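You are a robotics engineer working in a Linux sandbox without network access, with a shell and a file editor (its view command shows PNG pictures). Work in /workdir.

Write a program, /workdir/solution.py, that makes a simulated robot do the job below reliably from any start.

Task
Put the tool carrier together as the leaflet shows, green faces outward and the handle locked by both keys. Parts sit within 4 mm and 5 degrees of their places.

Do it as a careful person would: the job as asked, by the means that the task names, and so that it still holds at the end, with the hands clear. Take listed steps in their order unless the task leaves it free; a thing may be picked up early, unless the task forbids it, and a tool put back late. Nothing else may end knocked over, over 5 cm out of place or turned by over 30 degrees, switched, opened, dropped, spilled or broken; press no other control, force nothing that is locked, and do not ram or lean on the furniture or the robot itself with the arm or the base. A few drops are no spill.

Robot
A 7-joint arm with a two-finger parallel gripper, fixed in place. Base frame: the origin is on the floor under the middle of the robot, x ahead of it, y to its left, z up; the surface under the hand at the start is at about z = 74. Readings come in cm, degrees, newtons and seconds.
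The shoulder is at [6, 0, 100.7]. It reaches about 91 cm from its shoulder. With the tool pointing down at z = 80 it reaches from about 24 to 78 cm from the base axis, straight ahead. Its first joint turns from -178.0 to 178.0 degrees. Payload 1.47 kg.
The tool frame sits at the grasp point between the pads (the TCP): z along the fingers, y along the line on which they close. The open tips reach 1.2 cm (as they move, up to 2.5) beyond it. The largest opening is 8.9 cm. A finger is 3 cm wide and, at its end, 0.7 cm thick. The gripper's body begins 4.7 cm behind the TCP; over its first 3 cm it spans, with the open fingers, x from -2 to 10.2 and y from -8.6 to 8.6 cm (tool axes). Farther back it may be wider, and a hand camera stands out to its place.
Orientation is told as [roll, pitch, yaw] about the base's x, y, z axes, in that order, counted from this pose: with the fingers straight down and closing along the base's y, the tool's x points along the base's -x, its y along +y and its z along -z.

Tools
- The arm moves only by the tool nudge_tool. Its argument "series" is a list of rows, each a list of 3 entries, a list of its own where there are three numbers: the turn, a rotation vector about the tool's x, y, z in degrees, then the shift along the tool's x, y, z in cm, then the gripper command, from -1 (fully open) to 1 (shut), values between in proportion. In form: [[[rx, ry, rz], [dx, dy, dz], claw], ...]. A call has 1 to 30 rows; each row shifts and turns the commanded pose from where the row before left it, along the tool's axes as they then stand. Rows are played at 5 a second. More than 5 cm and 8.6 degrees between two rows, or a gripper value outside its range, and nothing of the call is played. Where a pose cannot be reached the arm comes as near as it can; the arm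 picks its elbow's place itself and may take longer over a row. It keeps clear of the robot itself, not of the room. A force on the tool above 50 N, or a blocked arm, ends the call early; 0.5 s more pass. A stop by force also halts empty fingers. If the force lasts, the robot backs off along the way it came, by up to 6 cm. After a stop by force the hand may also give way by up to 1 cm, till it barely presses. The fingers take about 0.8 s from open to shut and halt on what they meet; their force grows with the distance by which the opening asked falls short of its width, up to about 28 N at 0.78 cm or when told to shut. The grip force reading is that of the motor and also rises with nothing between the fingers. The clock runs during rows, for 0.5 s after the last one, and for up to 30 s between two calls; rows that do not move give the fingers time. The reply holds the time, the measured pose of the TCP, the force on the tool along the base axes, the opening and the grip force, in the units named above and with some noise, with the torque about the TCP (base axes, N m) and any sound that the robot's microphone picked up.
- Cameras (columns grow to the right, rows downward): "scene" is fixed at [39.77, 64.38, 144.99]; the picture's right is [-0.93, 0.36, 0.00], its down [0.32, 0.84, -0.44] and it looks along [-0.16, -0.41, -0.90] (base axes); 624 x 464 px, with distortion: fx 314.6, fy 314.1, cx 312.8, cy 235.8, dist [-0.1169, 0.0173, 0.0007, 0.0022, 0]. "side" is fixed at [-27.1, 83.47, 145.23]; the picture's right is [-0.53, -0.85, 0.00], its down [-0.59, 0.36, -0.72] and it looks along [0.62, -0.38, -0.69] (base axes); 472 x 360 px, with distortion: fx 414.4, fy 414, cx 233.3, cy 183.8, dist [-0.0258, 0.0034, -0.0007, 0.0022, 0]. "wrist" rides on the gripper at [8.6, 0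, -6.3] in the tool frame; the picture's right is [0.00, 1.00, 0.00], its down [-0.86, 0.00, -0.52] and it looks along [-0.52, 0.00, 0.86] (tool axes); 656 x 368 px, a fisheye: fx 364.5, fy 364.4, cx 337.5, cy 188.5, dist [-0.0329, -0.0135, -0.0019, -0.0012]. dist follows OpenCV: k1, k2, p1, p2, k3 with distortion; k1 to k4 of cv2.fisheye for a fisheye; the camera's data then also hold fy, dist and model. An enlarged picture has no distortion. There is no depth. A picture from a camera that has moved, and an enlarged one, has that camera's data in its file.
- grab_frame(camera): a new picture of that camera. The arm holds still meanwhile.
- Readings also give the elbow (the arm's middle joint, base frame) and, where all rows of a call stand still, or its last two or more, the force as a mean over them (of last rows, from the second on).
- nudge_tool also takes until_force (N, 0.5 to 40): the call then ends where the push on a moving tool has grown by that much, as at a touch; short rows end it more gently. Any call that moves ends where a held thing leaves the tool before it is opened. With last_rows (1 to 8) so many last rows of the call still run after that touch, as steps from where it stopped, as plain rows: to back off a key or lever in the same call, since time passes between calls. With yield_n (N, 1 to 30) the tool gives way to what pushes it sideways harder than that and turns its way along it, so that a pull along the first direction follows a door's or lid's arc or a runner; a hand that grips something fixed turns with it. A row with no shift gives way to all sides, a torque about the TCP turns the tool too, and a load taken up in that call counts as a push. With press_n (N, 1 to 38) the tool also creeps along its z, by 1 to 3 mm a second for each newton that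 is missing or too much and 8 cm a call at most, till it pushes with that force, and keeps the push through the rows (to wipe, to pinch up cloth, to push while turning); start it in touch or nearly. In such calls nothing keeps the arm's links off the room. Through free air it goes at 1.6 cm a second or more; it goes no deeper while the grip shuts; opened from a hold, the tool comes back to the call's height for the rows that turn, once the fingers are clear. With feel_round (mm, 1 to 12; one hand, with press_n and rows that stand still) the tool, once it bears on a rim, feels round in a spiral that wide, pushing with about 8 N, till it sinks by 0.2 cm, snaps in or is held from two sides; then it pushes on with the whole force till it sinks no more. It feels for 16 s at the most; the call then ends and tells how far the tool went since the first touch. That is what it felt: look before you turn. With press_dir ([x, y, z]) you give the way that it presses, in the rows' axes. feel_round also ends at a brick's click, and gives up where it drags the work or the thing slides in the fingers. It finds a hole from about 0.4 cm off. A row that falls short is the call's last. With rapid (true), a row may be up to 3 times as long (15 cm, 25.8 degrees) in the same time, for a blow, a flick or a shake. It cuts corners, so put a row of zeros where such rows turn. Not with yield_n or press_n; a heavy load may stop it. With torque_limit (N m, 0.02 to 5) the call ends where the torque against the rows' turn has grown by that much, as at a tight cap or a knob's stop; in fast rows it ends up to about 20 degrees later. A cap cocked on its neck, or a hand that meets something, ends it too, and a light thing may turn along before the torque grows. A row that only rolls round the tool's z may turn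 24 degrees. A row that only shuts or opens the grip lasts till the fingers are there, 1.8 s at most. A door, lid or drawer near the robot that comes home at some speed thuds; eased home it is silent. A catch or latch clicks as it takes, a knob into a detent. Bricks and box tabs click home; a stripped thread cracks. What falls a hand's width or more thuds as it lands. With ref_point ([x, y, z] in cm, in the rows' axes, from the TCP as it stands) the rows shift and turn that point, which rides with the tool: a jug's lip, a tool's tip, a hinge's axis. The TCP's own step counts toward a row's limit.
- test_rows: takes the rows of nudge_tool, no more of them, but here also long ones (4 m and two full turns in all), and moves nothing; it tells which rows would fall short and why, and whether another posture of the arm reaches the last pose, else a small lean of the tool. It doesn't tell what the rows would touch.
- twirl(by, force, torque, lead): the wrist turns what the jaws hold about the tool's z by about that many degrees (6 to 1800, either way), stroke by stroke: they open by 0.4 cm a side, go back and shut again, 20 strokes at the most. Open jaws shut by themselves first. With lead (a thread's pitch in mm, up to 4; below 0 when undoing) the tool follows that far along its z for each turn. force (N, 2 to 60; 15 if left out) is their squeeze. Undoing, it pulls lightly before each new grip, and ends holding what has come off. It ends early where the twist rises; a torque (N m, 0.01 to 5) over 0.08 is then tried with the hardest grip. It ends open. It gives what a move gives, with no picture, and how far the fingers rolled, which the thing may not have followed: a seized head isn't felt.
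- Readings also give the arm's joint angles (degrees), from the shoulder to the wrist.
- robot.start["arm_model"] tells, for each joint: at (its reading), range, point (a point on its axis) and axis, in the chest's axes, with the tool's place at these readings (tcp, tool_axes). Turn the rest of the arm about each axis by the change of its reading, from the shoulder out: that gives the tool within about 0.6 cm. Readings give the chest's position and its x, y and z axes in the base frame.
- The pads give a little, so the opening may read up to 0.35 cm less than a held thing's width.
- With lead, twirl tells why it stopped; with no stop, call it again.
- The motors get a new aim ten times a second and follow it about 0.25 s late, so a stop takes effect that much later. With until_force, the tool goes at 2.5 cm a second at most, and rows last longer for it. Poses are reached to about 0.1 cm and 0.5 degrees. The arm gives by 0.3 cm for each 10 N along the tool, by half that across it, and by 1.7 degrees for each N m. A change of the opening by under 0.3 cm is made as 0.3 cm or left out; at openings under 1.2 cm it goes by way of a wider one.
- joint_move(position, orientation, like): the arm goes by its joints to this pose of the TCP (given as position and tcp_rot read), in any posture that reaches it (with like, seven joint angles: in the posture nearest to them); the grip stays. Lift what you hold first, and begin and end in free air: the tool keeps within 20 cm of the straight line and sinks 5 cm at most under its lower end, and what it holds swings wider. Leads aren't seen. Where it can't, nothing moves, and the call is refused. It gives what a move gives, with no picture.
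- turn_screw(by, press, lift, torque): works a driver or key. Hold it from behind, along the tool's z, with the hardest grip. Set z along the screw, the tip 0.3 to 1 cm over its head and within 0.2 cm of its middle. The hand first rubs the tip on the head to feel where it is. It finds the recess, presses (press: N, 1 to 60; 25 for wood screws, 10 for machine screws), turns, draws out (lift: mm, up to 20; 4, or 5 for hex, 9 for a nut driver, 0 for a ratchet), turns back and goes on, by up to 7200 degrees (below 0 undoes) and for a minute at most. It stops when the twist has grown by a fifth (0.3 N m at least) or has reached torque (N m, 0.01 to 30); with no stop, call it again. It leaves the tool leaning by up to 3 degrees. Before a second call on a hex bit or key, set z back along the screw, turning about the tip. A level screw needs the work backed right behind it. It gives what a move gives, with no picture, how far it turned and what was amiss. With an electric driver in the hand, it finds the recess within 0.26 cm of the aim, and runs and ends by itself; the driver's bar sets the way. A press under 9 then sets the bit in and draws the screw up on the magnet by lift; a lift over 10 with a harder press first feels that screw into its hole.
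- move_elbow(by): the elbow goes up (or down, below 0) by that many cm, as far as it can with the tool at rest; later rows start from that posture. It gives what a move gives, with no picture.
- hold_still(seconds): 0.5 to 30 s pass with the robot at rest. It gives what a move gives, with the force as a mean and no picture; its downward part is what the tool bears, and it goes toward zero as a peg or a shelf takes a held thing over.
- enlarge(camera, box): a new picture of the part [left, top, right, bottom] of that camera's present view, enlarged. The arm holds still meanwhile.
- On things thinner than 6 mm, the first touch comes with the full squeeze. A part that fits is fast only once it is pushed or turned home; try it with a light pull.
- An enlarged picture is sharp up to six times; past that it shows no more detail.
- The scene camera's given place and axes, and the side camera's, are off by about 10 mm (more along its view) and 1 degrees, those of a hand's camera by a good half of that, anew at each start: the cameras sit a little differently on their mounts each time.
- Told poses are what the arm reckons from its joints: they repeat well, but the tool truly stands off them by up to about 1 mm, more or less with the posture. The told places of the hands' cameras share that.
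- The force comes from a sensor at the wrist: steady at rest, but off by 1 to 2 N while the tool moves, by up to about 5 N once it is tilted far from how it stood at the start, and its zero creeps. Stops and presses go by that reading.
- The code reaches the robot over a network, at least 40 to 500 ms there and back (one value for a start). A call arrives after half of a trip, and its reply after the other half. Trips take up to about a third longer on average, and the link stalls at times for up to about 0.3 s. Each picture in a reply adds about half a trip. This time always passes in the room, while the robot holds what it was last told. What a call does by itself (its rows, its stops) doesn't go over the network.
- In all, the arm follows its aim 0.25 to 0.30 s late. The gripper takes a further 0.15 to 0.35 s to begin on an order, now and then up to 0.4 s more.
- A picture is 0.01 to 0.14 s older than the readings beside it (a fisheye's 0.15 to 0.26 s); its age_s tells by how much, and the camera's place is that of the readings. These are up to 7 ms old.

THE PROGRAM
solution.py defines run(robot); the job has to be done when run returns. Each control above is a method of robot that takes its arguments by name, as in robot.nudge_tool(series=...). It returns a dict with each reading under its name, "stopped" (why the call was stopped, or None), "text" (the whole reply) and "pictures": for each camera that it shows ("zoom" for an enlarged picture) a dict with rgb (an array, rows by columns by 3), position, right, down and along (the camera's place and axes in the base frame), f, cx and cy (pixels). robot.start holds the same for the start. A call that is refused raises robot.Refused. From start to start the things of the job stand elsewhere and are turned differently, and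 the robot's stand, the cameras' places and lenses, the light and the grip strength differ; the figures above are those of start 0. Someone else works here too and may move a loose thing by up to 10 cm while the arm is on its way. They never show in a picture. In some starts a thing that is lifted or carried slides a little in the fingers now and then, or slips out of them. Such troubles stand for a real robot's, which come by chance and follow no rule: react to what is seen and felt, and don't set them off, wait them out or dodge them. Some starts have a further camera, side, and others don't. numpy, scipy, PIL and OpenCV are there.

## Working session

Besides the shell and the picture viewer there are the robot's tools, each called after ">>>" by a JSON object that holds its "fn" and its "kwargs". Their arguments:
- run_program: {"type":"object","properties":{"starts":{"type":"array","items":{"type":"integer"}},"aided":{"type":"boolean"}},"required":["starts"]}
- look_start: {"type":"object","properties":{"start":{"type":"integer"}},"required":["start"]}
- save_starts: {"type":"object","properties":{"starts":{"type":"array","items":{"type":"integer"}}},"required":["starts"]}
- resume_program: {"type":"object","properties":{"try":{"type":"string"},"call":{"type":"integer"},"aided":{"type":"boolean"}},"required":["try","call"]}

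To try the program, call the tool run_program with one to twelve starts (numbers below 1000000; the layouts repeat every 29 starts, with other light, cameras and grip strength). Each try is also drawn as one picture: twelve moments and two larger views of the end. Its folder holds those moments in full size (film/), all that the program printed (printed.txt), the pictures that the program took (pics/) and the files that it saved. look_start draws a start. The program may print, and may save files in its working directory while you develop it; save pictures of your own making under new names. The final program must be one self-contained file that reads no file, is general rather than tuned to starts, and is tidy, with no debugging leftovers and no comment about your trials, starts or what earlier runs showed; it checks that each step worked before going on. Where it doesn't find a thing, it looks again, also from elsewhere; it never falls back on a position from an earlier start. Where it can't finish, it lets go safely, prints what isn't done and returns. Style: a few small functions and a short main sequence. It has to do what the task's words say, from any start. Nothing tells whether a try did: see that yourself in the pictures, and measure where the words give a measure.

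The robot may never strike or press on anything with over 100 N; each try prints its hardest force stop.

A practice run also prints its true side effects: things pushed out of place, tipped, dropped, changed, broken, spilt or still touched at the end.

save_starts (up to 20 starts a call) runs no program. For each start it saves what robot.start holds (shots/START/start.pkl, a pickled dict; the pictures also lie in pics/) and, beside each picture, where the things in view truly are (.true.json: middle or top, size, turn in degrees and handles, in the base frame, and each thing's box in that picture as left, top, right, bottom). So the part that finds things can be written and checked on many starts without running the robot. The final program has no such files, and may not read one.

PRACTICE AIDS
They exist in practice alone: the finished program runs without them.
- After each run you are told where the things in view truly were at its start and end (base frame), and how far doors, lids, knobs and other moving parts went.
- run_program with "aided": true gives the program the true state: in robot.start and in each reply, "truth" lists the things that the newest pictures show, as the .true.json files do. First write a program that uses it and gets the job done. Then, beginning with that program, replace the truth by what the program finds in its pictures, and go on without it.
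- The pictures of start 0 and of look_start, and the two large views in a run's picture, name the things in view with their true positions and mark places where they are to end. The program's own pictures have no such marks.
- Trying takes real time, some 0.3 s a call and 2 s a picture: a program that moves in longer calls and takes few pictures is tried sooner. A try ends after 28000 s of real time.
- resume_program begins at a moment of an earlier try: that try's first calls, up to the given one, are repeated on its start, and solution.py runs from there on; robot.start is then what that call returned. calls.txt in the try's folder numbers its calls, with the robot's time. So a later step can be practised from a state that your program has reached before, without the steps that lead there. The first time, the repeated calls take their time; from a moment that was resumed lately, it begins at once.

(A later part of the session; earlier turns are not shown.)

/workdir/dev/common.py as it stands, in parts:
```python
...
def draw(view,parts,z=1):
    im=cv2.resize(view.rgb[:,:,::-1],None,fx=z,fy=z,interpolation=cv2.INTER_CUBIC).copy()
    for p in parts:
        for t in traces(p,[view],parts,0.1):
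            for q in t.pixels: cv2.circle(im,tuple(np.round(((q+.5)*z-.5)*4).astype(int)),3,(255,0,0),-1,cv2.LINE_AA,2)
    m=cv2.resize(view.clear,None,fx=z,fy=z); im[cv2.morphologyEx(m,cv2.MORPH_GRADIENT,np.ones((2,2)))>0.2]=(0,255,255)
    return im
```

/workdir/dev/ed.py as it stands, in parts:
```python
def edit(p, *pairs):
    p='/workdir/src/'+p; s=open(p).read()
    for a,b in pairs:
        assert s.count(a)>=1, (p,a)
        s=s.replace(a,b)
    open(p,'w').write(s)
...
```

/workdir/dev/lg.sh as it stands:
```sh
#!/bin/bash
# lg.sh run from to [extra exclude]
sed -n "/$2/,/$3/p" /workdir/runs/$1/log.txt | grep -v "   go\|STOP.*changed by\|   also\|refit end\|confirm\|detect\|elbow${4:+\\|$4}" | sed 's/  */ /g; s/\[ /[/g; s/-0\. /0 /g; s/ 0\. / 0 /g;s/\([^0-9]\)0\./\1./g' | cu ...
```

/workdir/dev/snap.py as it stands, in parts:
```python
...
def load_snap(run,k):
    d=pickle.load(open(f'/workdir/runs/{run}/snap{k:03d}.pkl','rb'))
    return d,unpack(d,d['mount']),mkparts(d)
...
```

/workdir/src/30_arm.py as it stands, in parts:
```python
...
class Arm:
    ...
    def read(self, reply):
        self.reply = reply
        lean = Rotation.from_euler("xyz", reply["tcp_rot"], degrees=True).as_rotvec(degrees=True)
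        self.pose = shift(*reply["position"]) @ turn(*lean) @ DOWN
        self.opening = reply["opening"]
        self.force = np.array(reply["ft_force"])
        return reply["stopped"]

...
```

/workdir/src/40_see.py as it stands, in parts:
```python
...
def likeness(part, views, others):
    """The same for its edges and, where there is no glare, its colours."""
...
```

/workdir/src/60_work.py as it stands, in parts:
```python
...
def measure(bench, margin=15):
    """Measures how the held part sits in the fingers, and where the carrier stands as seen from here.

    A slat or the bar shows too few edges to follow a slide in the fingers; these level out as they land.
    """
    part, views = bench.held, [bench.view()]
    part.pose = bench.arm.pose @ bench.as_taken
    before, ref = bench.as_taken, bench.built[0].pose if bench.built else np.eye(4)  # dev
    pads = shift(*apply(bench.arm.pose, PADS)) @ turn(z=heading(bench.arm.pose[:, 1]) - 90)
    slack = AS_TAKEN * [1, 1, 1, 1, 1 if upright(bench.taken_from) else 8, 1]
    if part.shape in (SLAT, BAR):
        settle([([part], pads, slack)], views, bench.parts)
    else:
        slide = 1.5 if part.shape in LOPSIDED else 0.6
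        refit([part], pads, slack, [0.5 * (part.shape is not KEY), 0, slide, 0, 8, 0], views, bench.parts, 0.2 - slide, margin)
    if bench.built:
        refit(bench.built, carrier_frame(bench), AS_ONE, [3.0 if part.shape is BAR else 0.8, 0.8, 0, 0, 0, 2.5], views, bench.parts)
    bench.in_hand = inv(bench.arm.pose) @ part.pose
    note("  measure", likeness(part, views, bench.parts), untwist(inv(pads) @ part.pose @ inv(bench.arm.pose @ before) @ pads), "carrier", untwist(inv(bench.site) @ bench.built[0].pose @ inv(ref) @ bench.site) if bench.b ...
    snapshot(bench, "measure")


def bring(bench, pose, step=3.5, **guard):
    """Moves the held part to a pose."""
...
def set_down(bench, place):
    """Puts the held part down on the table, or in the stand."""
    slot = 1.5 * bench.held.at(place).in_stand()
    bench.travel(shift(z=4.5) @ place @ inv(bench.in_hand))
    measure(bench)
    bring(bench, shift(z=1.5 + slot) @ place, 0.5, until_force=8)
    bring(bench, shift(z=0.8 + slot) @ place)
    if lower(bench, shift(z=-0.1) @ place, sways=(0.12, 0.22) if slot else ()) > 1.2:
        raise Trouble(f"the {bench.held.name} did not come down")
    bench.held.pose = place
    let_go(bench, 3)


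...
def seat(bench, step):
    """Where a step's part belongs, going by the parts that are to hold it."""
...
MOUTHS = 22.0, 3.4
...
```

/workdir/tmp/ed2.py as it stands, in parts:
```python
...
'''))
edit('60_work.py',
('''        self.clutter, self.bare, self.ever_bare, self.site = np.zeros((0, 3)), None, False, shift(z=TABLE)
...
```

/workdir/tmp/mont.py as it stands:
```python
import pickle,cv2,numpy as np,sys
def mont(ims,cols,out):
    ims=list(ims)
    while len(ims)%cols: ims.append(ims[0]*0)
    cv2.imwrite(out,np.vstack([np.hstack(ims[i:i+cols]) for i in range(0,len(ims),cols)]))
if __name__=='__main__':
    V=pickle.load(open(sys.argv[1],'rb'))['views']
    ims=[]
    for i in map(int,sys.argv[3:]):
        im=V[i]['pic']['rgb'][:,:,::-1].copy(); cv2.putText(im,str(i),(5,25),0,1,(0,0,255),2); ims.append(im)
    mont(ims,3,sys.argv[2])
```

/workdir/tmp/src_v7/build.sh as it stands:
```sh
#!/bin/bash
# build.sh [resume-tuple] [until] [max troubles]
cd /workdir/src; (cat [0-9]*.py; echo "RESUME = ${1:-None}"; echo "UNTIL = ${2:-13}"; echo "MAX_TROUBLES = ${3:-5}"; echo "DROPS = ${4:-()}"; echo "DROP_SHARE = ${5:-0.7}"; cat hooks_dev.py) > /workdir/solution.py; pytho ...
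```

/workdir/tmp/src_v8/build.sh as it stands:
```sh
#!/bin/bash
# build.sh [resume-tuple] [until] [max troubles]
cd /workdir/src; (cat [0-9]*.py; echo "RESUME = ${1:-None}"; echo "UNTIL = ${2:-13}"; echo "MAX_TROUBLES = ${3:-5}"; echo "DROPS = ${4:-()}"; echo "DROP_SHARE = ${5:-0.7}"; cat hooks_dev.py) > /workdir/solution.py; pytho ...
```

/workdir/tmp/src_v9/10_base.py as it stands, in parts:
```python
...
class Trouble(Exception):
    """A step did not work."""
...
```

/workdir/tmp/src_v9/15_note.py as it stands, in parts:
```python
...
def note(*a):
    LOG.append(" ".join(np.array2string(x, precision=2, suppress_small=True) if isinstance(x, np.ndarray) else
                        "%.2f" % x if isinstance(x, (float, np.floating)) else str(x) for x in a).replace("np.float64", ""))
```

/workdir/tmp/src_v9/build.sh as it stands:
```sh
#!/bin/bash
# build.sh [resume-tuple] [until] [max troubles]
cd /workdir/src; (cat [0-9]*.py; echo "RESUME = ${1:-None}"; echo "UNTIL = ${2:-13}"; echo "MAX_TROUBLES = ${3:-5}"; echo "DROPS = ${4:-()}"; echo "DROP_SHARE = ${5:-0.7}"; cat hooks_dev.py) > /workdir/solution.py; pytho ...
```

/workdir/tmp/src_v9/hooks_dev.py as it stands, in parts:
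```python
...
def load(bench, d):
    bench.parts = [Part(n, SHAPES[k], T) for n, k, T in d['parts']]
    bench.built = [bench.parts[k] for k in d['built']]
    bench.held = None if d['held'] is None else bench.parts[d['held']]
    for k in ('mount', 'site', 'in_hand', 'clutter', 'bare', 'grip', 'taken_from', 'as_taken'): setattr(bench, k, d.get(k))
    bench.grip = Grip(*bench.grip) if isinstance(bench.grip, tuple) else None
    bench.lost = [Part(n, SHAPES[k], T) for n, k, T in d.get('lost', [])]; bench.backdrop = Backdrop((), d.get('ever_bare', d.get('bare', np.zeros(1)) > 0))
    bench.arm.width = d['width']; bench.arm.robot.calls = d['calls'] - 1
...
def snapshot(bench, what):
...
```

```bash
cd /workdir; bash dev/lg.sh 053_start36 "state 0" "state 1" | head -50; echo; bash dev/lg.sh 053_start30 "state 10" "state 11" "refit" | cut -c1-130 | head -130
```

```text
== state 0 call 39 time 78.60 cpu 14
site 4.18 9.39 [42.84 26.7 ] 135.93 2
site 4.36 9.88 [59.26 34.58] 102.99 1
ends [((9.4), (.0)), ((9.9), (.0))]
parking slat 6.88
pick slat .00 [-4.18 0 3.04] [0 0 1.] 5.00 0 [26.82 48.5 77.03 13.19 -2.51 10.71]
 sight slat [-.03 0 0 0 0 .03]
 there slat .85 #1
 there slat .85 #2
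 grip 3.00 3.00 [-.2 .4 .5]
 measure .80 [.08 .1 .03 0 -.07 -.02] carrier #3
 lower [-.01 -.03 .12 -.1 -.03 .27] [. .7 .3]
parking slat 6.75
pick slat .00 [-4.18 0 3.04] [. 0 1.] 5.00 0 [35.32 42.23 77.03 4.74 -.91 10.96]
 sight slat [.01 0 -.01 0 0 -.05]
 there slat .85 #4
 there slat .85 #5
 grip 3.00 3.00 [-.1 .7 0 ]
 measure .81 [.06 -.07 .02 0 -.05 .02] carrier #6
 lower [-.1 .02 .09 .1 .05 .28] [. .7 0 ]
pick end .00 [. 0 13.53] [. 0 1.] 3.40 0 [60.25 63.63 87.54 1.52 -.01 0 ]
 sight end [-.02 .01 0 . 0 -.05]
 there end .86 #7
 there end .86 #8
 grip 1.40 1.40 [-.6 .5 0 ]
 measure .68 [.15 .02 .01 -.13 .04 -.03] carrier #9
 lower [.24 -.17 1.51 -.23 -.16 -.07] [-.5 .6 .2]
TROUBLE 0 the end did not come down
== state T1 call 84 time 189.80 cpu 24
parking end 8.92
 measure .90 [-.05 .06 .01 0 .32 -.03] carrier #10
 lower [-.05 .06 .14 .2 .22 -.28] [.2 .7 .7]
tour 2 call 132
mount [-.26 .69 -1.71 -.2 -.02 -.4 ] 14 missing []
== state 0 call 132 time 289.40 cpu 31
site 2.31 7.47 [48.89 19.23] 134.15 1
ends [((7.5), (.0))]
parking slat 6.98
pick slat .00 [-4.18 0 3.04] [. 0 1.] 5.00 0 [22.38 43.46 77.04 13.08 -2.49 10.71]
 sight slat [.01 -.01 0 0 0 .13]
 there slat .85 #11
 there slat .83 #12
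 grip 3.00 3.00 [-.4 .5 0 ]
 measure .80 [. .07 0 . .01 0 ] carrier #13
 lower [-.03 -.04 .12 -.1 -.11 -.03] [-.4 .8 .1]
pick end .00 [. 0 13.53] [. 0 1.] 3.40 0 [58.67 59.24 87.55 -20.82 0 0 ]
 sight end [.02 -.01 0 0 0 -.17]
 there end .86 #14
 there end .80 #15
 grip 1.40 1.40 [-.7 .5 .1]

== state 10 call 333 time 725.70 cpu 42
pick handle bar .62 [-4.33 0 3.18] [. 0 1.] 2.70 0 [18.9 55.36 77.19 155.21 16.78 36.31]
 sight handle bar [.03 -.04 0 0 0 .05]
 there handle bar .82 #57
 there handle bar .87 #58
 grip 1.80 1.80 [-.3 -.2 .7]
 measure .38 [0 0 0 0 -.04 .02] carrier [-.03 -.01 0 0 0 .14] #59
 bar 23.55 21.30 False 0 [. 0 .]
 slide 2.25 [.02 -.01 0 ] force .44 [-.1 -.5 -.1] [.01, -.03, -.02] True
 measure .38 [0 -.01 -.01 0 -.05 .02] carrier [.12 -.03 -.01 0 0 -.27] #60
 wobble 1.66 [-.5 -.6 -.4] False
 measure .39 [0 .01 0 0 -.01 .02] carrier [1.58 -.01 -.01 0 0 -.24] #61
 slide -.61 [. 0 .] force -.43 [.1 .5 -.2] [-.01, -.04, -.02] False
 bar 23.30 21.30 True 2 [-.1 .1 -.2]
 slide 2.00 [.03 -.02 -.12] force .43 [-.2 -.4 .2] [.01, -.03, -.02] True
 measure .39 [0 -.02 0 0 -.03 .03] carrier [.04 0 -.01 0 0 -.09] #62
 wobble 1.66 [-1.5 -2.2 -.7] False
 measure .39 [. .01 0 0 -.03 .02] carrier [1.46 .02 0 0 0 .13] #63
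 slide -.62 [. 0 .] force -2.35 [1.3 2. .2] [.01, -.03, .0] False
 bar 23.30 21.30 True 4 [. 0 .]
 slide 1.99 [-.06 .04 -.02] force .78 [-.5 -.6 .3] [.0, -.02, .01] True
 measure .39 [0 .01 0 0 -.02 .02] carrier [.01 -.02 0 0 . -.19] #64
 wobble 1.71 [-1.1 -1.3 -.9] False
 measure .38 [. -.02 -.01 0 -.05 .02] carrier [1.62 -.02 0 0 . -.02] #65
 slide -.60 [. 0 .] force -1.42 [.9 1.1 .4] [.0, -.01, .01] False
 bar 23.30 21.30 True 6 [. .1 .1]
 slide 1.95 [-.02 -.05 -.15] force .99 [-.7 -.7 .3] [.01, -.02, .02] True
 measure .39 [0 0 0 0 -.03 .02] carrier [.04 0 0 0 . 0 ] #66
 wobble 1.68 [-1.1 -1.3 -1. ] False
 measure .38 [0 .02 0 0 -.04 .01] carrier [1.58 .06 0 . 0 -.08] #67
 slide -.63 [. 0 .] force -1.35 [.9 1. .5] [.02, .0, .02] False
 bar 23.30 21.30 True 8 [-.1 -.1 .1]
 slide 2.04 [0 .05 .06] force .84 [-.8 -.4 .1] [.02, -.04, .02] True
 measure .38 [0 .02 0 0 -.02 .01] carrier [-.04 -.02 0 0 . -.1 ] #68
 wobble 1.66 [-.8 -1.2 -.5] False
 measure .39 [0 0 0 0 -.02 .02] carrier [1.56 .06 0 0 0 -.2 ] #69
TROUBLE 10 the handle bar catches in a hole
== state T1 call 372 time 814.80 cpu 44
parking handle bar 2.68
 measure .39 [0 .04 0 0 -.01 0 ] carrier [. 0 0 0 . .] #70
 lower [-.06 -.02 .45 -.08 -.49 -.08] [.2 -.2 0 ]
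 unwind [-37.3, -28.2, 104.0, 90.6, 39.2, 54.0, -22.8] ((.23943599502980334), (.40135172839642735))
tour 2 call 422
carrier [(.84), (.82), (.66), (.56), (.69), (.86), (.83), (.83), (.82), (.84)]
mount [-.19 .72 -.54 -.01 -.41 -.42] 14 missing []
 inspect bit holder .76 moved [-.02 .03 .01 .01 -.01 0 ] off [-.13 -.07 .02 .06 0 -.14] #71
== state 10 call 427 time 936.10 cpu 52
pick handle bar .15 [-4.49 0 3.13] [. 0 1.] 3.80 0 [16.27 60. 77.15 63.5 40.28 -20.08]
 sight handle bar [.03 .01 0 . 0 .08]
 there handle bar .87 #72
 there handle bar .87 #73
 grip 1.80 1.80 [-.1 0 .8]
 measure .78 [0 .05 0 0 -.02 -.02] carrier [-.05 .05 0 0 0 .47] #74
 bar 23.58 21.30 False 0 [. 0 .]
 slide 2.26 [-.11 .08 -.04] force .07 [-.1 0 .2] [.02, -.01, .01] False
 measure .78 [0 .06 0 0 -.02 -.03] carrier [.01 -.01 0 0 0 -.07] #75
 bar 21.28 15.00 False 0 [-.1 0 .2]
 slide 6.28 [0 0 .01] force -.14 [.2 0 -.2] [-.01, .02, .02] False
 measure .67 [0 .04 0 0 -.01 -.01] carrier [.01 -.02 -.01 0 -.01 -.35] #76
 bar 14.97 9.30 False 0 [.1 0 . ]
 slide 5.67 [. 0 .] force .44 [. -.6 -.1] [.03, .0, .03] False
 measure .70 [. .05 0 0 .01 -.02] carrier [.07 .01 -.02 0 .02 -.06] #77
 sight handle bar [.07 .06 0 0 0 -.01]
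 there handle bar .80 #78
 there handle bar .80 #79
 grip 1.80 1.80 [.2 -.3 .3]
 measure .81 [.01 .06 .01 -.01 .05 .03] carrier [-.04 .01 0 . 0 .45] #80
 bar 9.19 4.70 False 0 [. 0 .]
 slide 4.48 [.01 -.02 0 ] force -.29 [.1 .3 .2] [.04, .0, .08] False
 measure .79 [.01 .06 .01 -.01 .05 .01] carrier [.03 -.03 0 0 0 -.32] #81
 bar 4.73 2.70 False 0 [-.1 .2 .1]
 slide 2.03 [0 .01 0 ] force .15 [.1 -.3 -.1] [.04, -.01, -.02] True
 measure .80 [.01 .08 .01 -.01 .06 -.01] carrier [-.02 0 0 0 -.01 -.01] #82
 wobble 1.08 [-1.8 -2. .2] False
 measure .80 [.08 .09 .01 -.01 .08 -.02] carrier [.55 .08 .04 .01 0 -.18] #83
 slide -1.51 [. 0 .] force -2.84 [1.8 2.2 .4] [.06, .01, .09] False
 bar 4.70 2.70 True 2 [-.2 .5 .3]
 slide 1.94 [0 .05 0 ] force .63 [-.5 -.4 -.6] [.02, .0, .01] True
 measure .79 [.05 .09 .01 -.01 .07 -.02] carrier [.03 0 -.03 .01 -.01 -.05] #84
 wobble 1.55 [-1.8 -2. 1.5] False
 measure .76 [.09 .07 .01 -.01 .08 -.01] carrier [.59 -.01 .04 0 .01 1.32] #85
 slide -1.53 [. 0 .] force -2.33 [1.6 1.7 -1.6] [.03, .01, .04] False
 bar 4.70 2.70 True 4 [-.4 0 -.4]
 slide 1.99 [0 -.05 .02] force -.21 [.2 .1 -.1] [-.02, .05, .02] True
 measure .78 [.09 .08 .01 -.01 .08 -.02] carrier [.07 .01 .03 0 .02 -.76] #86
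 wobble 1.28 [-.7 -.9 .3] False
 measure .77 [.12 .09 .01 -.01 .08 -.04] carrier [.7 .01 0 .01 -.02 .15] #87
 slide -1.49 [. 0 .] force -.85 [.6 .6 -.1] [.0, .06, .06] False
 bar 4.70 2.70 True 6 [-.3 0 -.1]
 slide 2.05 [.04 .06 -.07] force -.06 [.3 -.2 .6] [.03, .01, .04] True
 measure .78 [.1 .07 .01 -.01 .08 -.03] carrier [.03 .01 -.05 .01 -.02 -.05] #88
 wobble 1.87 [-2.5 -2.1 2.5] False
 measure .73 [.17 .08 .01 -.01 .1 -.02] carrier [1.11 -.03 .04 0 .02 .91] #89
 slide -.97 [. 0 .] force -3.55 [3.2 1.9 -2.4] [.01, .06, .02] False
 bar 4.70 2.70 True 8 [.5 .1 -.2]
 slide 2.02 [-.01 .02 .09] force .47 [-.6 -.1 .1] [-.03, .06, .04] True
 measure .71 [.14 .09 .01 -.01 .09 -.02] carrier [-.09 .11 -.03 .01 -.01 -.95] #90
 wobble 1.64 [-.3 -.3 -.4] False
 measure .68 [.16 .07 .01 -.01 .09 -.05] carrier [.12 .02 -.02 0 -.01 -.21] #91
 bar 2.58 1.30 True 9 [-.5 0 -.7]
 slide 1.28 [-.02 0 -.03] force -.42 [.3 .3 -.1] [-.04, .04, .02] False
 measure .70 [.16 .1 .01 -.01 .08 -.06] carrier [-.01 -.03 -.02 .01 -.01 .15] #92
 bar 1.35 .00 False 9 [-.2 .3 -.8]
 slide 1.35 [-.01 .01 -.03] force .01 [.1 -.1 .1] [-.02, .07, .05] False
 measure .61 [.07 .08 .01 -.01 .02 -.05] carrier [.01 .03 -.01 0 -.01 .03] #93
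 inspect handle bar .84 moved [-.01 -.01 .09 .23 0 .39] off [.12 -.03 .04 .23 0 .27] #94
== state 11 call 495 time 1085.80 cpu 60
```

```bash
cd /workdir/dev; cat snap.py; cat common.py | head -40
```

```text
from common import *
def unpack(d,mount):
    T=d['told']
    return View(dict(rgb=cv2.imdecode(d['jpg'],1),f=d['f'],cx=d['c'][0],cy=d['c'][1],right=T[:3,0],down=T[:3,1],along=T[:3,2],position=T[:3,3]),d['opening'],mount)
def mkparts(d): return [Part(n,SHAPES[k],T) for n,k,T in d['parts']]
def load_snap(run,k):
    d=pickle.load(open(f'/workdir/runs/{run}/snap{k:03d}.pkl','rb'))
    return d,unpack(d,d['mount']),mkparts(d)
if __name__=='__main__':
    ims=[]
    for k in map(int,sys.argv[2:]):
        d,v,parts=load_snap(sys.argv[1],abs(k)); v=v if k>0 else unpack(d['other'],d['mount']); im=draw(v,parts); cv2.putText(im,str(k),(5,25),0,1,(0,0,255),2); ims.append(im)
    mont(ims,min(3,len(ims)),'../tmp/m.png')
def back(v,pose,px,axis,val):
    T=inv(pose)@v.pose; r=T[:3,:3]@np.r_[(np.array(px)-v.centre)/v.focus,1]; o=T[:3,3]
    return o+r*(val-o[axis])/r[axis]
def profile(v,pose,y,z,xs):
    """colour steps along the part's x at given y,z"""
    P=apply(pose,np.c_[xs,np.full(len(xs),y),np.full(len(xs),z)])
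    c=sum(sample(v.smooth,v.pixels(P+d*pose[:3,1])) for d in (-.1,0,.1))/3
    g=norm(np.gradient(c,axis=0),axis=1); k=np.where((g==ndimage.maximum_filter1d(g,7))&(g>0.25*np.percentile(g,98)))[0]
    return [(round(float(xs[i]),2),round(float(g[i]),2)) for i in k]
import os,sys,pickle,json,time,glob
sys.path.insert(0,'/workdir'); sys.path.insert(0,'/workdir/tmp')
import numpy as np, cv2
import solution as S
from solution import *
from mont import mont
from lay import things
NAMES_T={'carrier end':'end','floor slat':'slat','carrier side':'side','bit holder':'bit holder','handle bar':'handle bar','slotted stand':'stand','carrier divider':'divider','handle key':'key'}
def true_pose(t):
    n=NAMES_T[t['name']]; T=shift(*t['centre'][:2],t['foot_top_z'][0])@turn(z=t['yaw'])
    if n=='end': T=T@shift(-0.7)@turn(z=-90)
    if n in('divider','key'): T=T@turn(z=90)
    return n,T
def draw(view,parts,z=1):
    im=cv2.resize(view.rgb[:,:,::-1],None,fx=z,fy=z,interpolation=cv2.INTER_CUBIC).copy()
    for p in parts:
        for t in traces(p,[view],parts,0.1):
            for q in t.pixels: cv2.circle(im,tuple(np.round(((q+.5)*z-.5)*4).astype(int)),3,(255,0,0),-1,cv2.LINE_AA,2)
    m=cv2.resize(view.clear,None,fx=z,fy=z); im[cv2.morphologyEx(m,cv2.MORPH_GRADIENT,np.ones((2,2)))>0.2]=(0,255,255)
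    return im
```

```bash
cd /workdir/dev; python3 - <<'E'
from snap import *
ims=[]
for run,k in (('053_start36',9),('053_start30',59),('053_start30',60),('053_start30',82),('053_start30',83),('053_start30',92)):
    d,v,parts=load_snap(run,k); im=draw(v,parts); cv2.putText(im,str(k),(5,25),0,1,(0,0,255),2); ims.append(im)
mont(ims,3,'../tmp/m.png')
E
```

```text
(no output)
```

View /workdir/tmp/m.png

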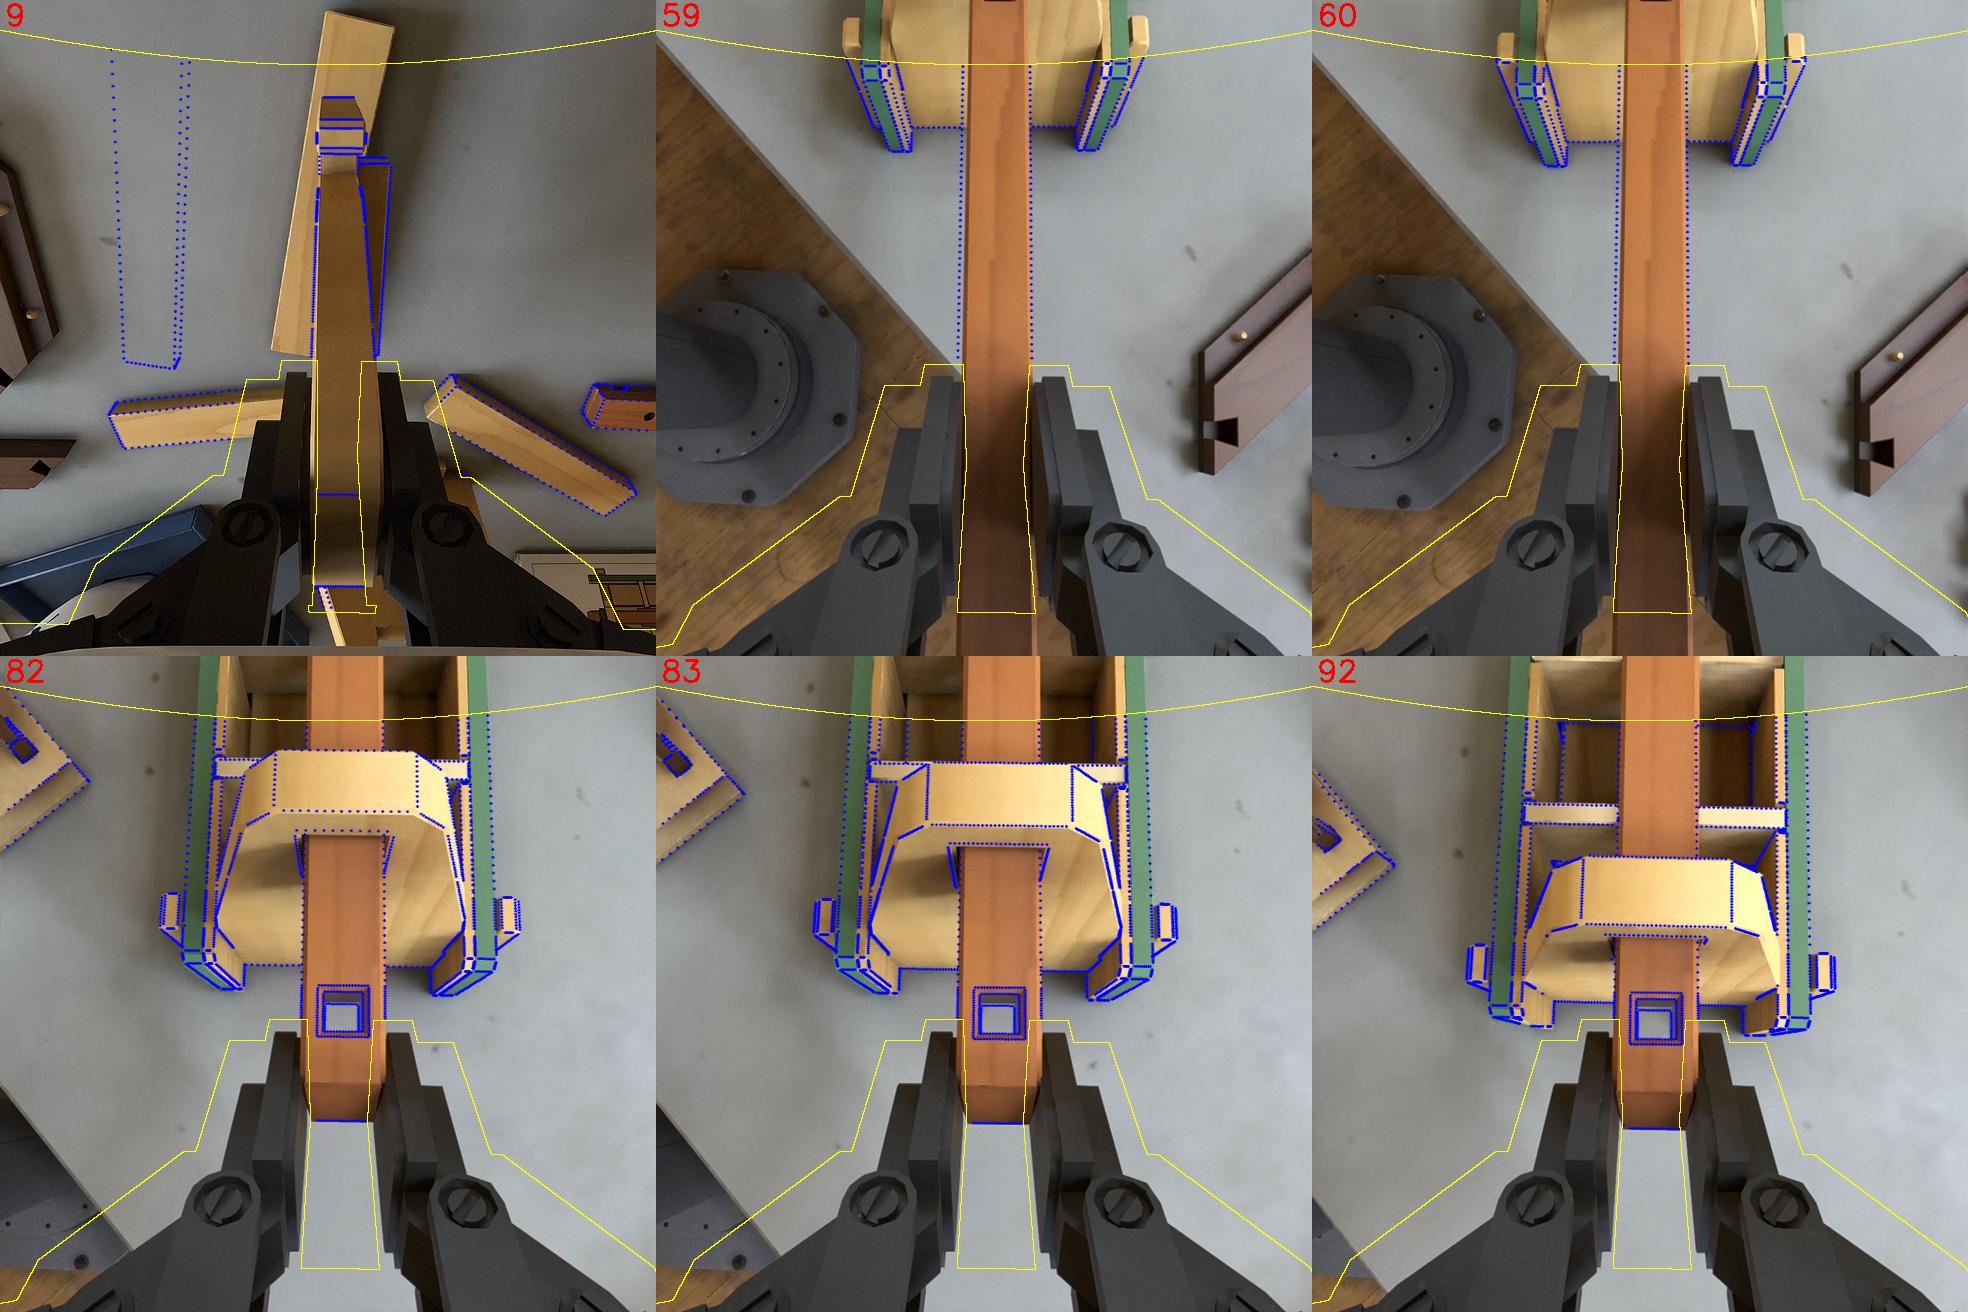

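```bash
cd /workdir/dev; cat > barstat.py <<'E'
import glob,re,sys
for f in sorted(sum([glob.glob('/workdir/runs/%s/log.txt'%a) for a in sys.argv[1:]],[])):
    L=open(f).read().split('\n'); out=[]; on=False
    for l in L:
        if l.startswith('pick handle bar') and '1.]' in l: on=True; out.append('| pick'); first=True
        elif l.startswith('== state 11') or l.startswith('TROUBLE'):
            if on and l.startswith('TR'): out.append('TROUBLE')
            on=False
        elif on and l.startswith('  measure') and first: out.append(l.split()[1]); first=False
        elif on and l.startswith('  wobble'): out.append('w')
        elif on and l.startswith('  sight') and not first: out.append('tail'); first=True
    print(f.split('/')[3],' '.join(out))
E
python3 barstat.py '039*' '04[0-9]*' '05*'
```

```text
039_start15 
039_start16 | pick 0.71 w tail 0.72 w
039_start17 | pick 0.68 tail 0.70
039_start19 | pick 0.57 tail 0.79 w
039_start20 | pick 0.77 tail 0.80
039_start21 
040_start21 
040_start22 | pick 0.79 w tail 0.81 w
040_start24 | pick 0.78 tail 0.84
040_start25 
040_start26 | pick 0.79 tail 0.82
040_start27 | pick TROUBLE | pick 0.78 w tail 0.81 w
041_start21 
042_start21 
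043_start12 | pick TROUBLE
043_start16 | pick TROUBLE
043_start22 | pick TROUBLE
043_start26 | pick TROUBLE
043_start3 | pick TROUBLE
043_start7 | pick TROUBLE
044_start1 
044_start13 | pick TROUBLE | pick 0.70 w tail 0.81 w
044_start5 
044_start9 
045_start18 
045_start20 
045_start5 
045_start9 
046_start5 
047_start24 
047_start25 
047_start26 
047_start27 
048_start10 | pick TROUBLE | pick 0.77 tail 0.82 w
048_start18 | pick TROUBLE | pick TROUBLE
048_start20 | pick TROUBLE | pick TROUBLE
048_start6 | pick TROUBLE | pick 0.78 tail 0.79 w
049_start20 | pick 0.74 w tail 0.79 w
050_start18 | pick 0.75 w tail 0.83 w
051_start29 | pick 0.75 tail 0.83 w
051_start31 | pick 0.75 tail 0.81 w
051_start37 | pick 0.76 tail 0.76 w
051_start52 | pick 0.70 w tail 0.80 w
051_start57 | pick 0.78 tail 0.79
052_start33 | pick 0.69 tail 0.71 w
052_start34 | pick 0.76 tail 0.78 w
052_start47 | pick 0.78 w tail 0.85 w
052_start50 | pick 0.77 tail 0.82
052_start54 | pick 0.74 w tail 0.80 w
053_start30 | pick 0.38 w w w w w TROUBLE | pick 0.78 tail 0.81 w w w w w
053_start32 | pick 0.73 tail 0.82 w
053_start35 | pick 0.77 tail 0.82
053_start36 | pick 0.73 tail 0.80
053_start38 | pick 0.78 tail 0.78
```

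```bash
cd /workdir; for r in 040_start22 048_start10 048_start6 050_start18 049_start20; do echo $r; tac runs/$r/log.txt | sed -n '/state 11/,/sight handle/p' | tac | grep "truth\|slide\|wobble\|  bar" | sed 's/  */ /g; s/np.float64//g' | cut -c1-130; done; python3 - <<'E'
import pickle
log=pickle.load(open('/workdir/runs/048_start6/calls.pkl','rb'))
print([t for t in log[-1][2]['truth'] if 'bar' in t['name']])
E
```

```text
040_start22
 truth handle bar [-0.07 -0.06 0.04] tilt 0 z [-0.06 0.03]
 bar 9.52 4.70 False 0 [0. 0. 0.]
 slide 4.82 [0. 0. 0.] force -0.02 [ 0.4 0. -0.2] [-0.12, -0.01, 0.05] False
 truth handle bar [-0.1 -0.03 0.09] tilt 0 z [0. 0.07]
 bar 4.73 2.70 False 0 [ 0.4 0. -0.2]
 slide 2.03 [ 0.02 0. -0.01] force 0.91 [-0.3 -0.9 0.1] [-0.11, -0.05, 0.02] True
 truth handle bar [-0.1 -0.02 0.02] tilt 0 z [0.03 0.11]
 wobble 0.88 [-0.4 0.2 0.6] False
 truth handle bar [-0.07 -0.03 0.02] tilt 0 z [0.02 0.11]
 bar 2.43 1.30 True 1 [ 0. 0.2 -0.1]
 slide 1.13 [ 0. 0.01 -0. ] force 0.30 [ 0. -0.3 -0.1] [-0.16, -0.05, 0.03] False
 truth handle bar [-0.11 -0.1 -0.04] tilt 0 z [-0.04 0.06]
 bar 1.27 0.00 False 1 [ 0. -0.1 -0.2]
 slide 1.27 [ 0. -0. -0.01] force -0.01 [ 0.2 0. -0.1] [-0.1, -0.04, 0.03] False
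 truth handle bar [-0.09 -0.1 0.04] tilt 0 z [-0.04 0.02]
048_start10
 truth handle bar [0.08 0.14 0.01] tilt 0 z [-0.09 0.01]
 bar 9.22 4.70 False 0 [0. 0. 0.]
 slide 4.52 [0. 0. 0.] force 0.00 [ 0. 0. -0.2] [-0.09, -0.03, -0.03] False
 truth handle bar [0.03 0.13 0.01] tilt 0 z [-0.03 -0.04]
 bar 4.67 2.70 False 0 [ 0. 0. -0.2]
 slide 1.97 [ 0. 0. -0.01] force 0.25 [ 0.7 -0.4 0. ] [-0.05, -0.03, -0.04] True
 truth handle bar [ 0.03 0.15 -0.05] tilt 0 z [ 0.01 -0. ]
 wobble 0.90 [ 0.1 -0.4 -1.1] False
 truth handle bar [-0.01 0.07 0.01] tilt 0 z [ 0.12 -0.01]
 bar 2.55 1.30 True 1 [ 0.4 -0.3 -1.2]
 slide 1.25 [ 0.02 -0.01 -0.05] force 0.03 [-0.6 0.1 0.3] [-0.06, -0.02, -0.07] False
 truth handle bar [ 0.02 0.1 -0.01] tilt 0 z [ 0.08 -0.01]
 bar 1.28 0.00 False 1 [-0.2 -0.2 -0.9]
 slide 1.28 [-0.01 -0.01 -0.04] force -0.24 [0.2 0.2 0.3] [-0.03, -0.05, -0.08] False
 truth handle bar [0.01 0.16 0.07] tilt 0 z [ 0.06 -0.02]
048_start6
 truth handle bar [-0.1 -0.01 0.06] tilt 0 z [-0.04 0.05]
 bar 9.43 4.70 False 0 [0. 0. 0.]
 slide 4.73 [0. 0. 0.] force -0.26 [-0.4 0.6 -0.4] [0.13, -0.3, -0.1] False
 truth handle bar [-0.08 -0.05 0.12] tilt 1 z [0.03 0.21]
 bar 4.66 2.70 False 0 [-0.4 0.6 -0.4]
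 slide 1.96 [-0.02 0.02 -0.02] force 0.14 [ 0.9 -0.8 0. ] [0.23, -0.25, -0.04] True
 truth handle bar [-0.07 0.02 0.12] tilt 1 z [0.03 0.2 ]
 wobble 2.11 [-2.6 -1.6 1.5] False
 truth handle bar [-0.15 -0.07 0.13] tilt 0 z [0.06 0.2 ]
 bar 2.53 1.30 True 1 [-0.9 -0.6 1.7]
 slide 1.23 [-0.04 -0.02 0.07] force -1.60 [ 1.5 0.9 -2. ] [0.12, -0.2, -0.06] False
 truth handle bar [-0.11 0.03 0.09] tilt 0 z [0.02 0.06]
 bar 1.35 0.00 False 1 [ 0.6 0.3 -0.3]
 slide 1.35 [ 0.02 0.01 -0.01] force 0.56 [-0.4 -0.4 -0.5] [0.14, -0.21, -0.05] False
 truth handle bar [-0.15 0.01 0.09] tilt 0 z [0.02 0.05]
050_start18
 truth handle bar [-0.15 0.05 0.09] tilt 0 z [0. 0.08]
 bar 9.38 4.70 False 0 [0. 0. 0.]
 slide 4.68 [0. 0. 0.] force 0.00 [ 0. 0. -0.2] [0.09, 0.03, 0.02] False
 truth handle bar [-0.13 0.07 0.03] tilt 0 z [ 0.06 -0.01]
 bar 4.76 2.70 False 0 [ 0. 0. -0.2]
 slide 2.06 [ 0. 0. -0.01] force 1.20 [-0.1 -1.2 0.2] [0.09, 0.05, 0.05] True
 truth handle bar [-0.13 0.04 0.06] tilt 0 z [0.07 0.05]
 wobble 0.89 [ 0.4 -0.5 -1.2] False
 truth handle bar [-0.14 0.05 0.05] tilt 0 z [ 0.1 -0.01]
 bar 2.49 1.30 True 1 [ 0.1 -0.1 -0.1]
 slide 1.19 [ 0. -0. -0.] force -0.20 [ 0.2 0.2 -0.3] [0.09, 0.07, 0.04] False
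 truth handle bar [-0.13 -0.03 0.09] tilt 0 z [0.14 0.04]
 bar 1.29 0.00 False 1 [ 0.3 0.1 -0.4]
 slide 1.29 [ 0.01 0. -0.02] force 0.30 [-0.2 -0.3 0.3] [0.1, 0.04, 0.03] False
 truth handle bar [-0.11 0.03 0.11] tilt 0 z [0.17 0.04]
049_start20
 truth handle bar [0.08 0.07 0.16] tilt 0 z [0.07 0.15]
 bar 9.41 4.70 False 0 [0. 0. 0.]
 slide 4.71 [0. 0. 0.] force -0.02 [-0.3 -0.5 -0.2] [0.13, 0.2, -0.06] False
 truth handle bar [-0.01 0.13 0.14] tilt 0 z [0.17 0.11]
 bar 4.71 2.70 False 0 [-0.3 -0.5 -0.2]
 slide 2.01 [-0.01 -0.02 -0.01] force 1.02 [-0.7 0.8 -0.4] [0.1, 0.22, -0.1] True
 truth handle bar [0.07 0.11 0.11] tilt 0 z [0.14 0.07]
 wobble 0.91 [0.2 0.3 0.1] False
 truth handle bar [-0.02 0.13 0.27] tilt 0 z [0.27 0.17]
 bar 2.47 1.30 True 1 [-0.4 0.2 -1.2]
 slide 1.17 [-0.02 0.01 -0.05] force -0.33 [ 0.2 -0.3 0.4] [0.1, 0.2, -0.09] False
 truth handle bar [0.02 0.08 0.21] tilt 0 z [0.26 0.15]
 bar 1.22 0.00 False 1 [-0.2 -0.1 -0.8]
 slide 1.22 [-0.01 -0. -0.03] force 0.00 [ 0. 0. -0.2] [0.08, 0.18, -0.1] False
 truth handle bar [-0. 0.13 0.23] tilt 0 z [0.29 0.17]
[{'name': 'handle bar', 'centre': [54.7, -12.0, 86.8], 'size': [25.6, 1.8, 2.2], 'yaw': 56.0, 'tilt': 0, 'foot_top_z': [85.7, 87.9]}]
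```

```bash
cd /workdir/dev; python3 - <<'E'
from ed import *
edit('60_work.py',('''    snapshot(bench, "measure")

''','''    snapshot(bench, "measure")
    return likeness(part, views, bench.parts)

'''),('''    A slat or the bar shows too few edges to follow a slide in the fingers; these level out as they land.
''','''    A slat or the bar shows too few edges to follow a slide in the fingers. Gives how well the view bears the part out.
'''),('''        measure(bench)
        home = seat(''','''        if measure(bench) < 0.5 and caught and mouth == MOUTHS[0]:
            raise Trouble("the handle bar has slid in the fingers")
        home = seat('''))
E
cd ..; bash src/build.sh None 13 12; sed -n 1,40p dev/slips.py
```

```text
import pickle,glob,numpy as np,re,os
for f in sorted(glob.glob('../runs/0[234]*/calls.pkl')):
    L=pickle.load(open(f,'rb')); log=open(f.replace('calls.pkl','log.txt')).read()
    if 'resume' in log[:3000] or 'DEVDROP' in log: tag='(res)'
    else: tag=''
    n=len(re.findall('  grip ',log)); out=[]
    t0=None
    for i,(k,a,r) in enumerate(L):
        if k!='nudge_tool': continue
        shut=a['series'][0][2]>0.99
        if shut and t0 is None and r['opening']>0.4: t0=r['time']; p0=np.array(r['position']); i0=i
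        if t0 is not None and shut and r['opening']<0.3:
            out.append('%d: dt %.1f..%.1f calls %d dz %.1f dxy %.1f'%(i+1,last-t0,r['time']-t0,i-i0,r['position'][2]-p0[2],np.linalg.norm((np.array(r['position'])-p0)[:2]))); t0=None
        if not shut: t0=None
        last=r['time']
    print(f[8:20],tag,'grips',n,re.findall(r'the (\w[\w ]*) slipped',log),out)
```

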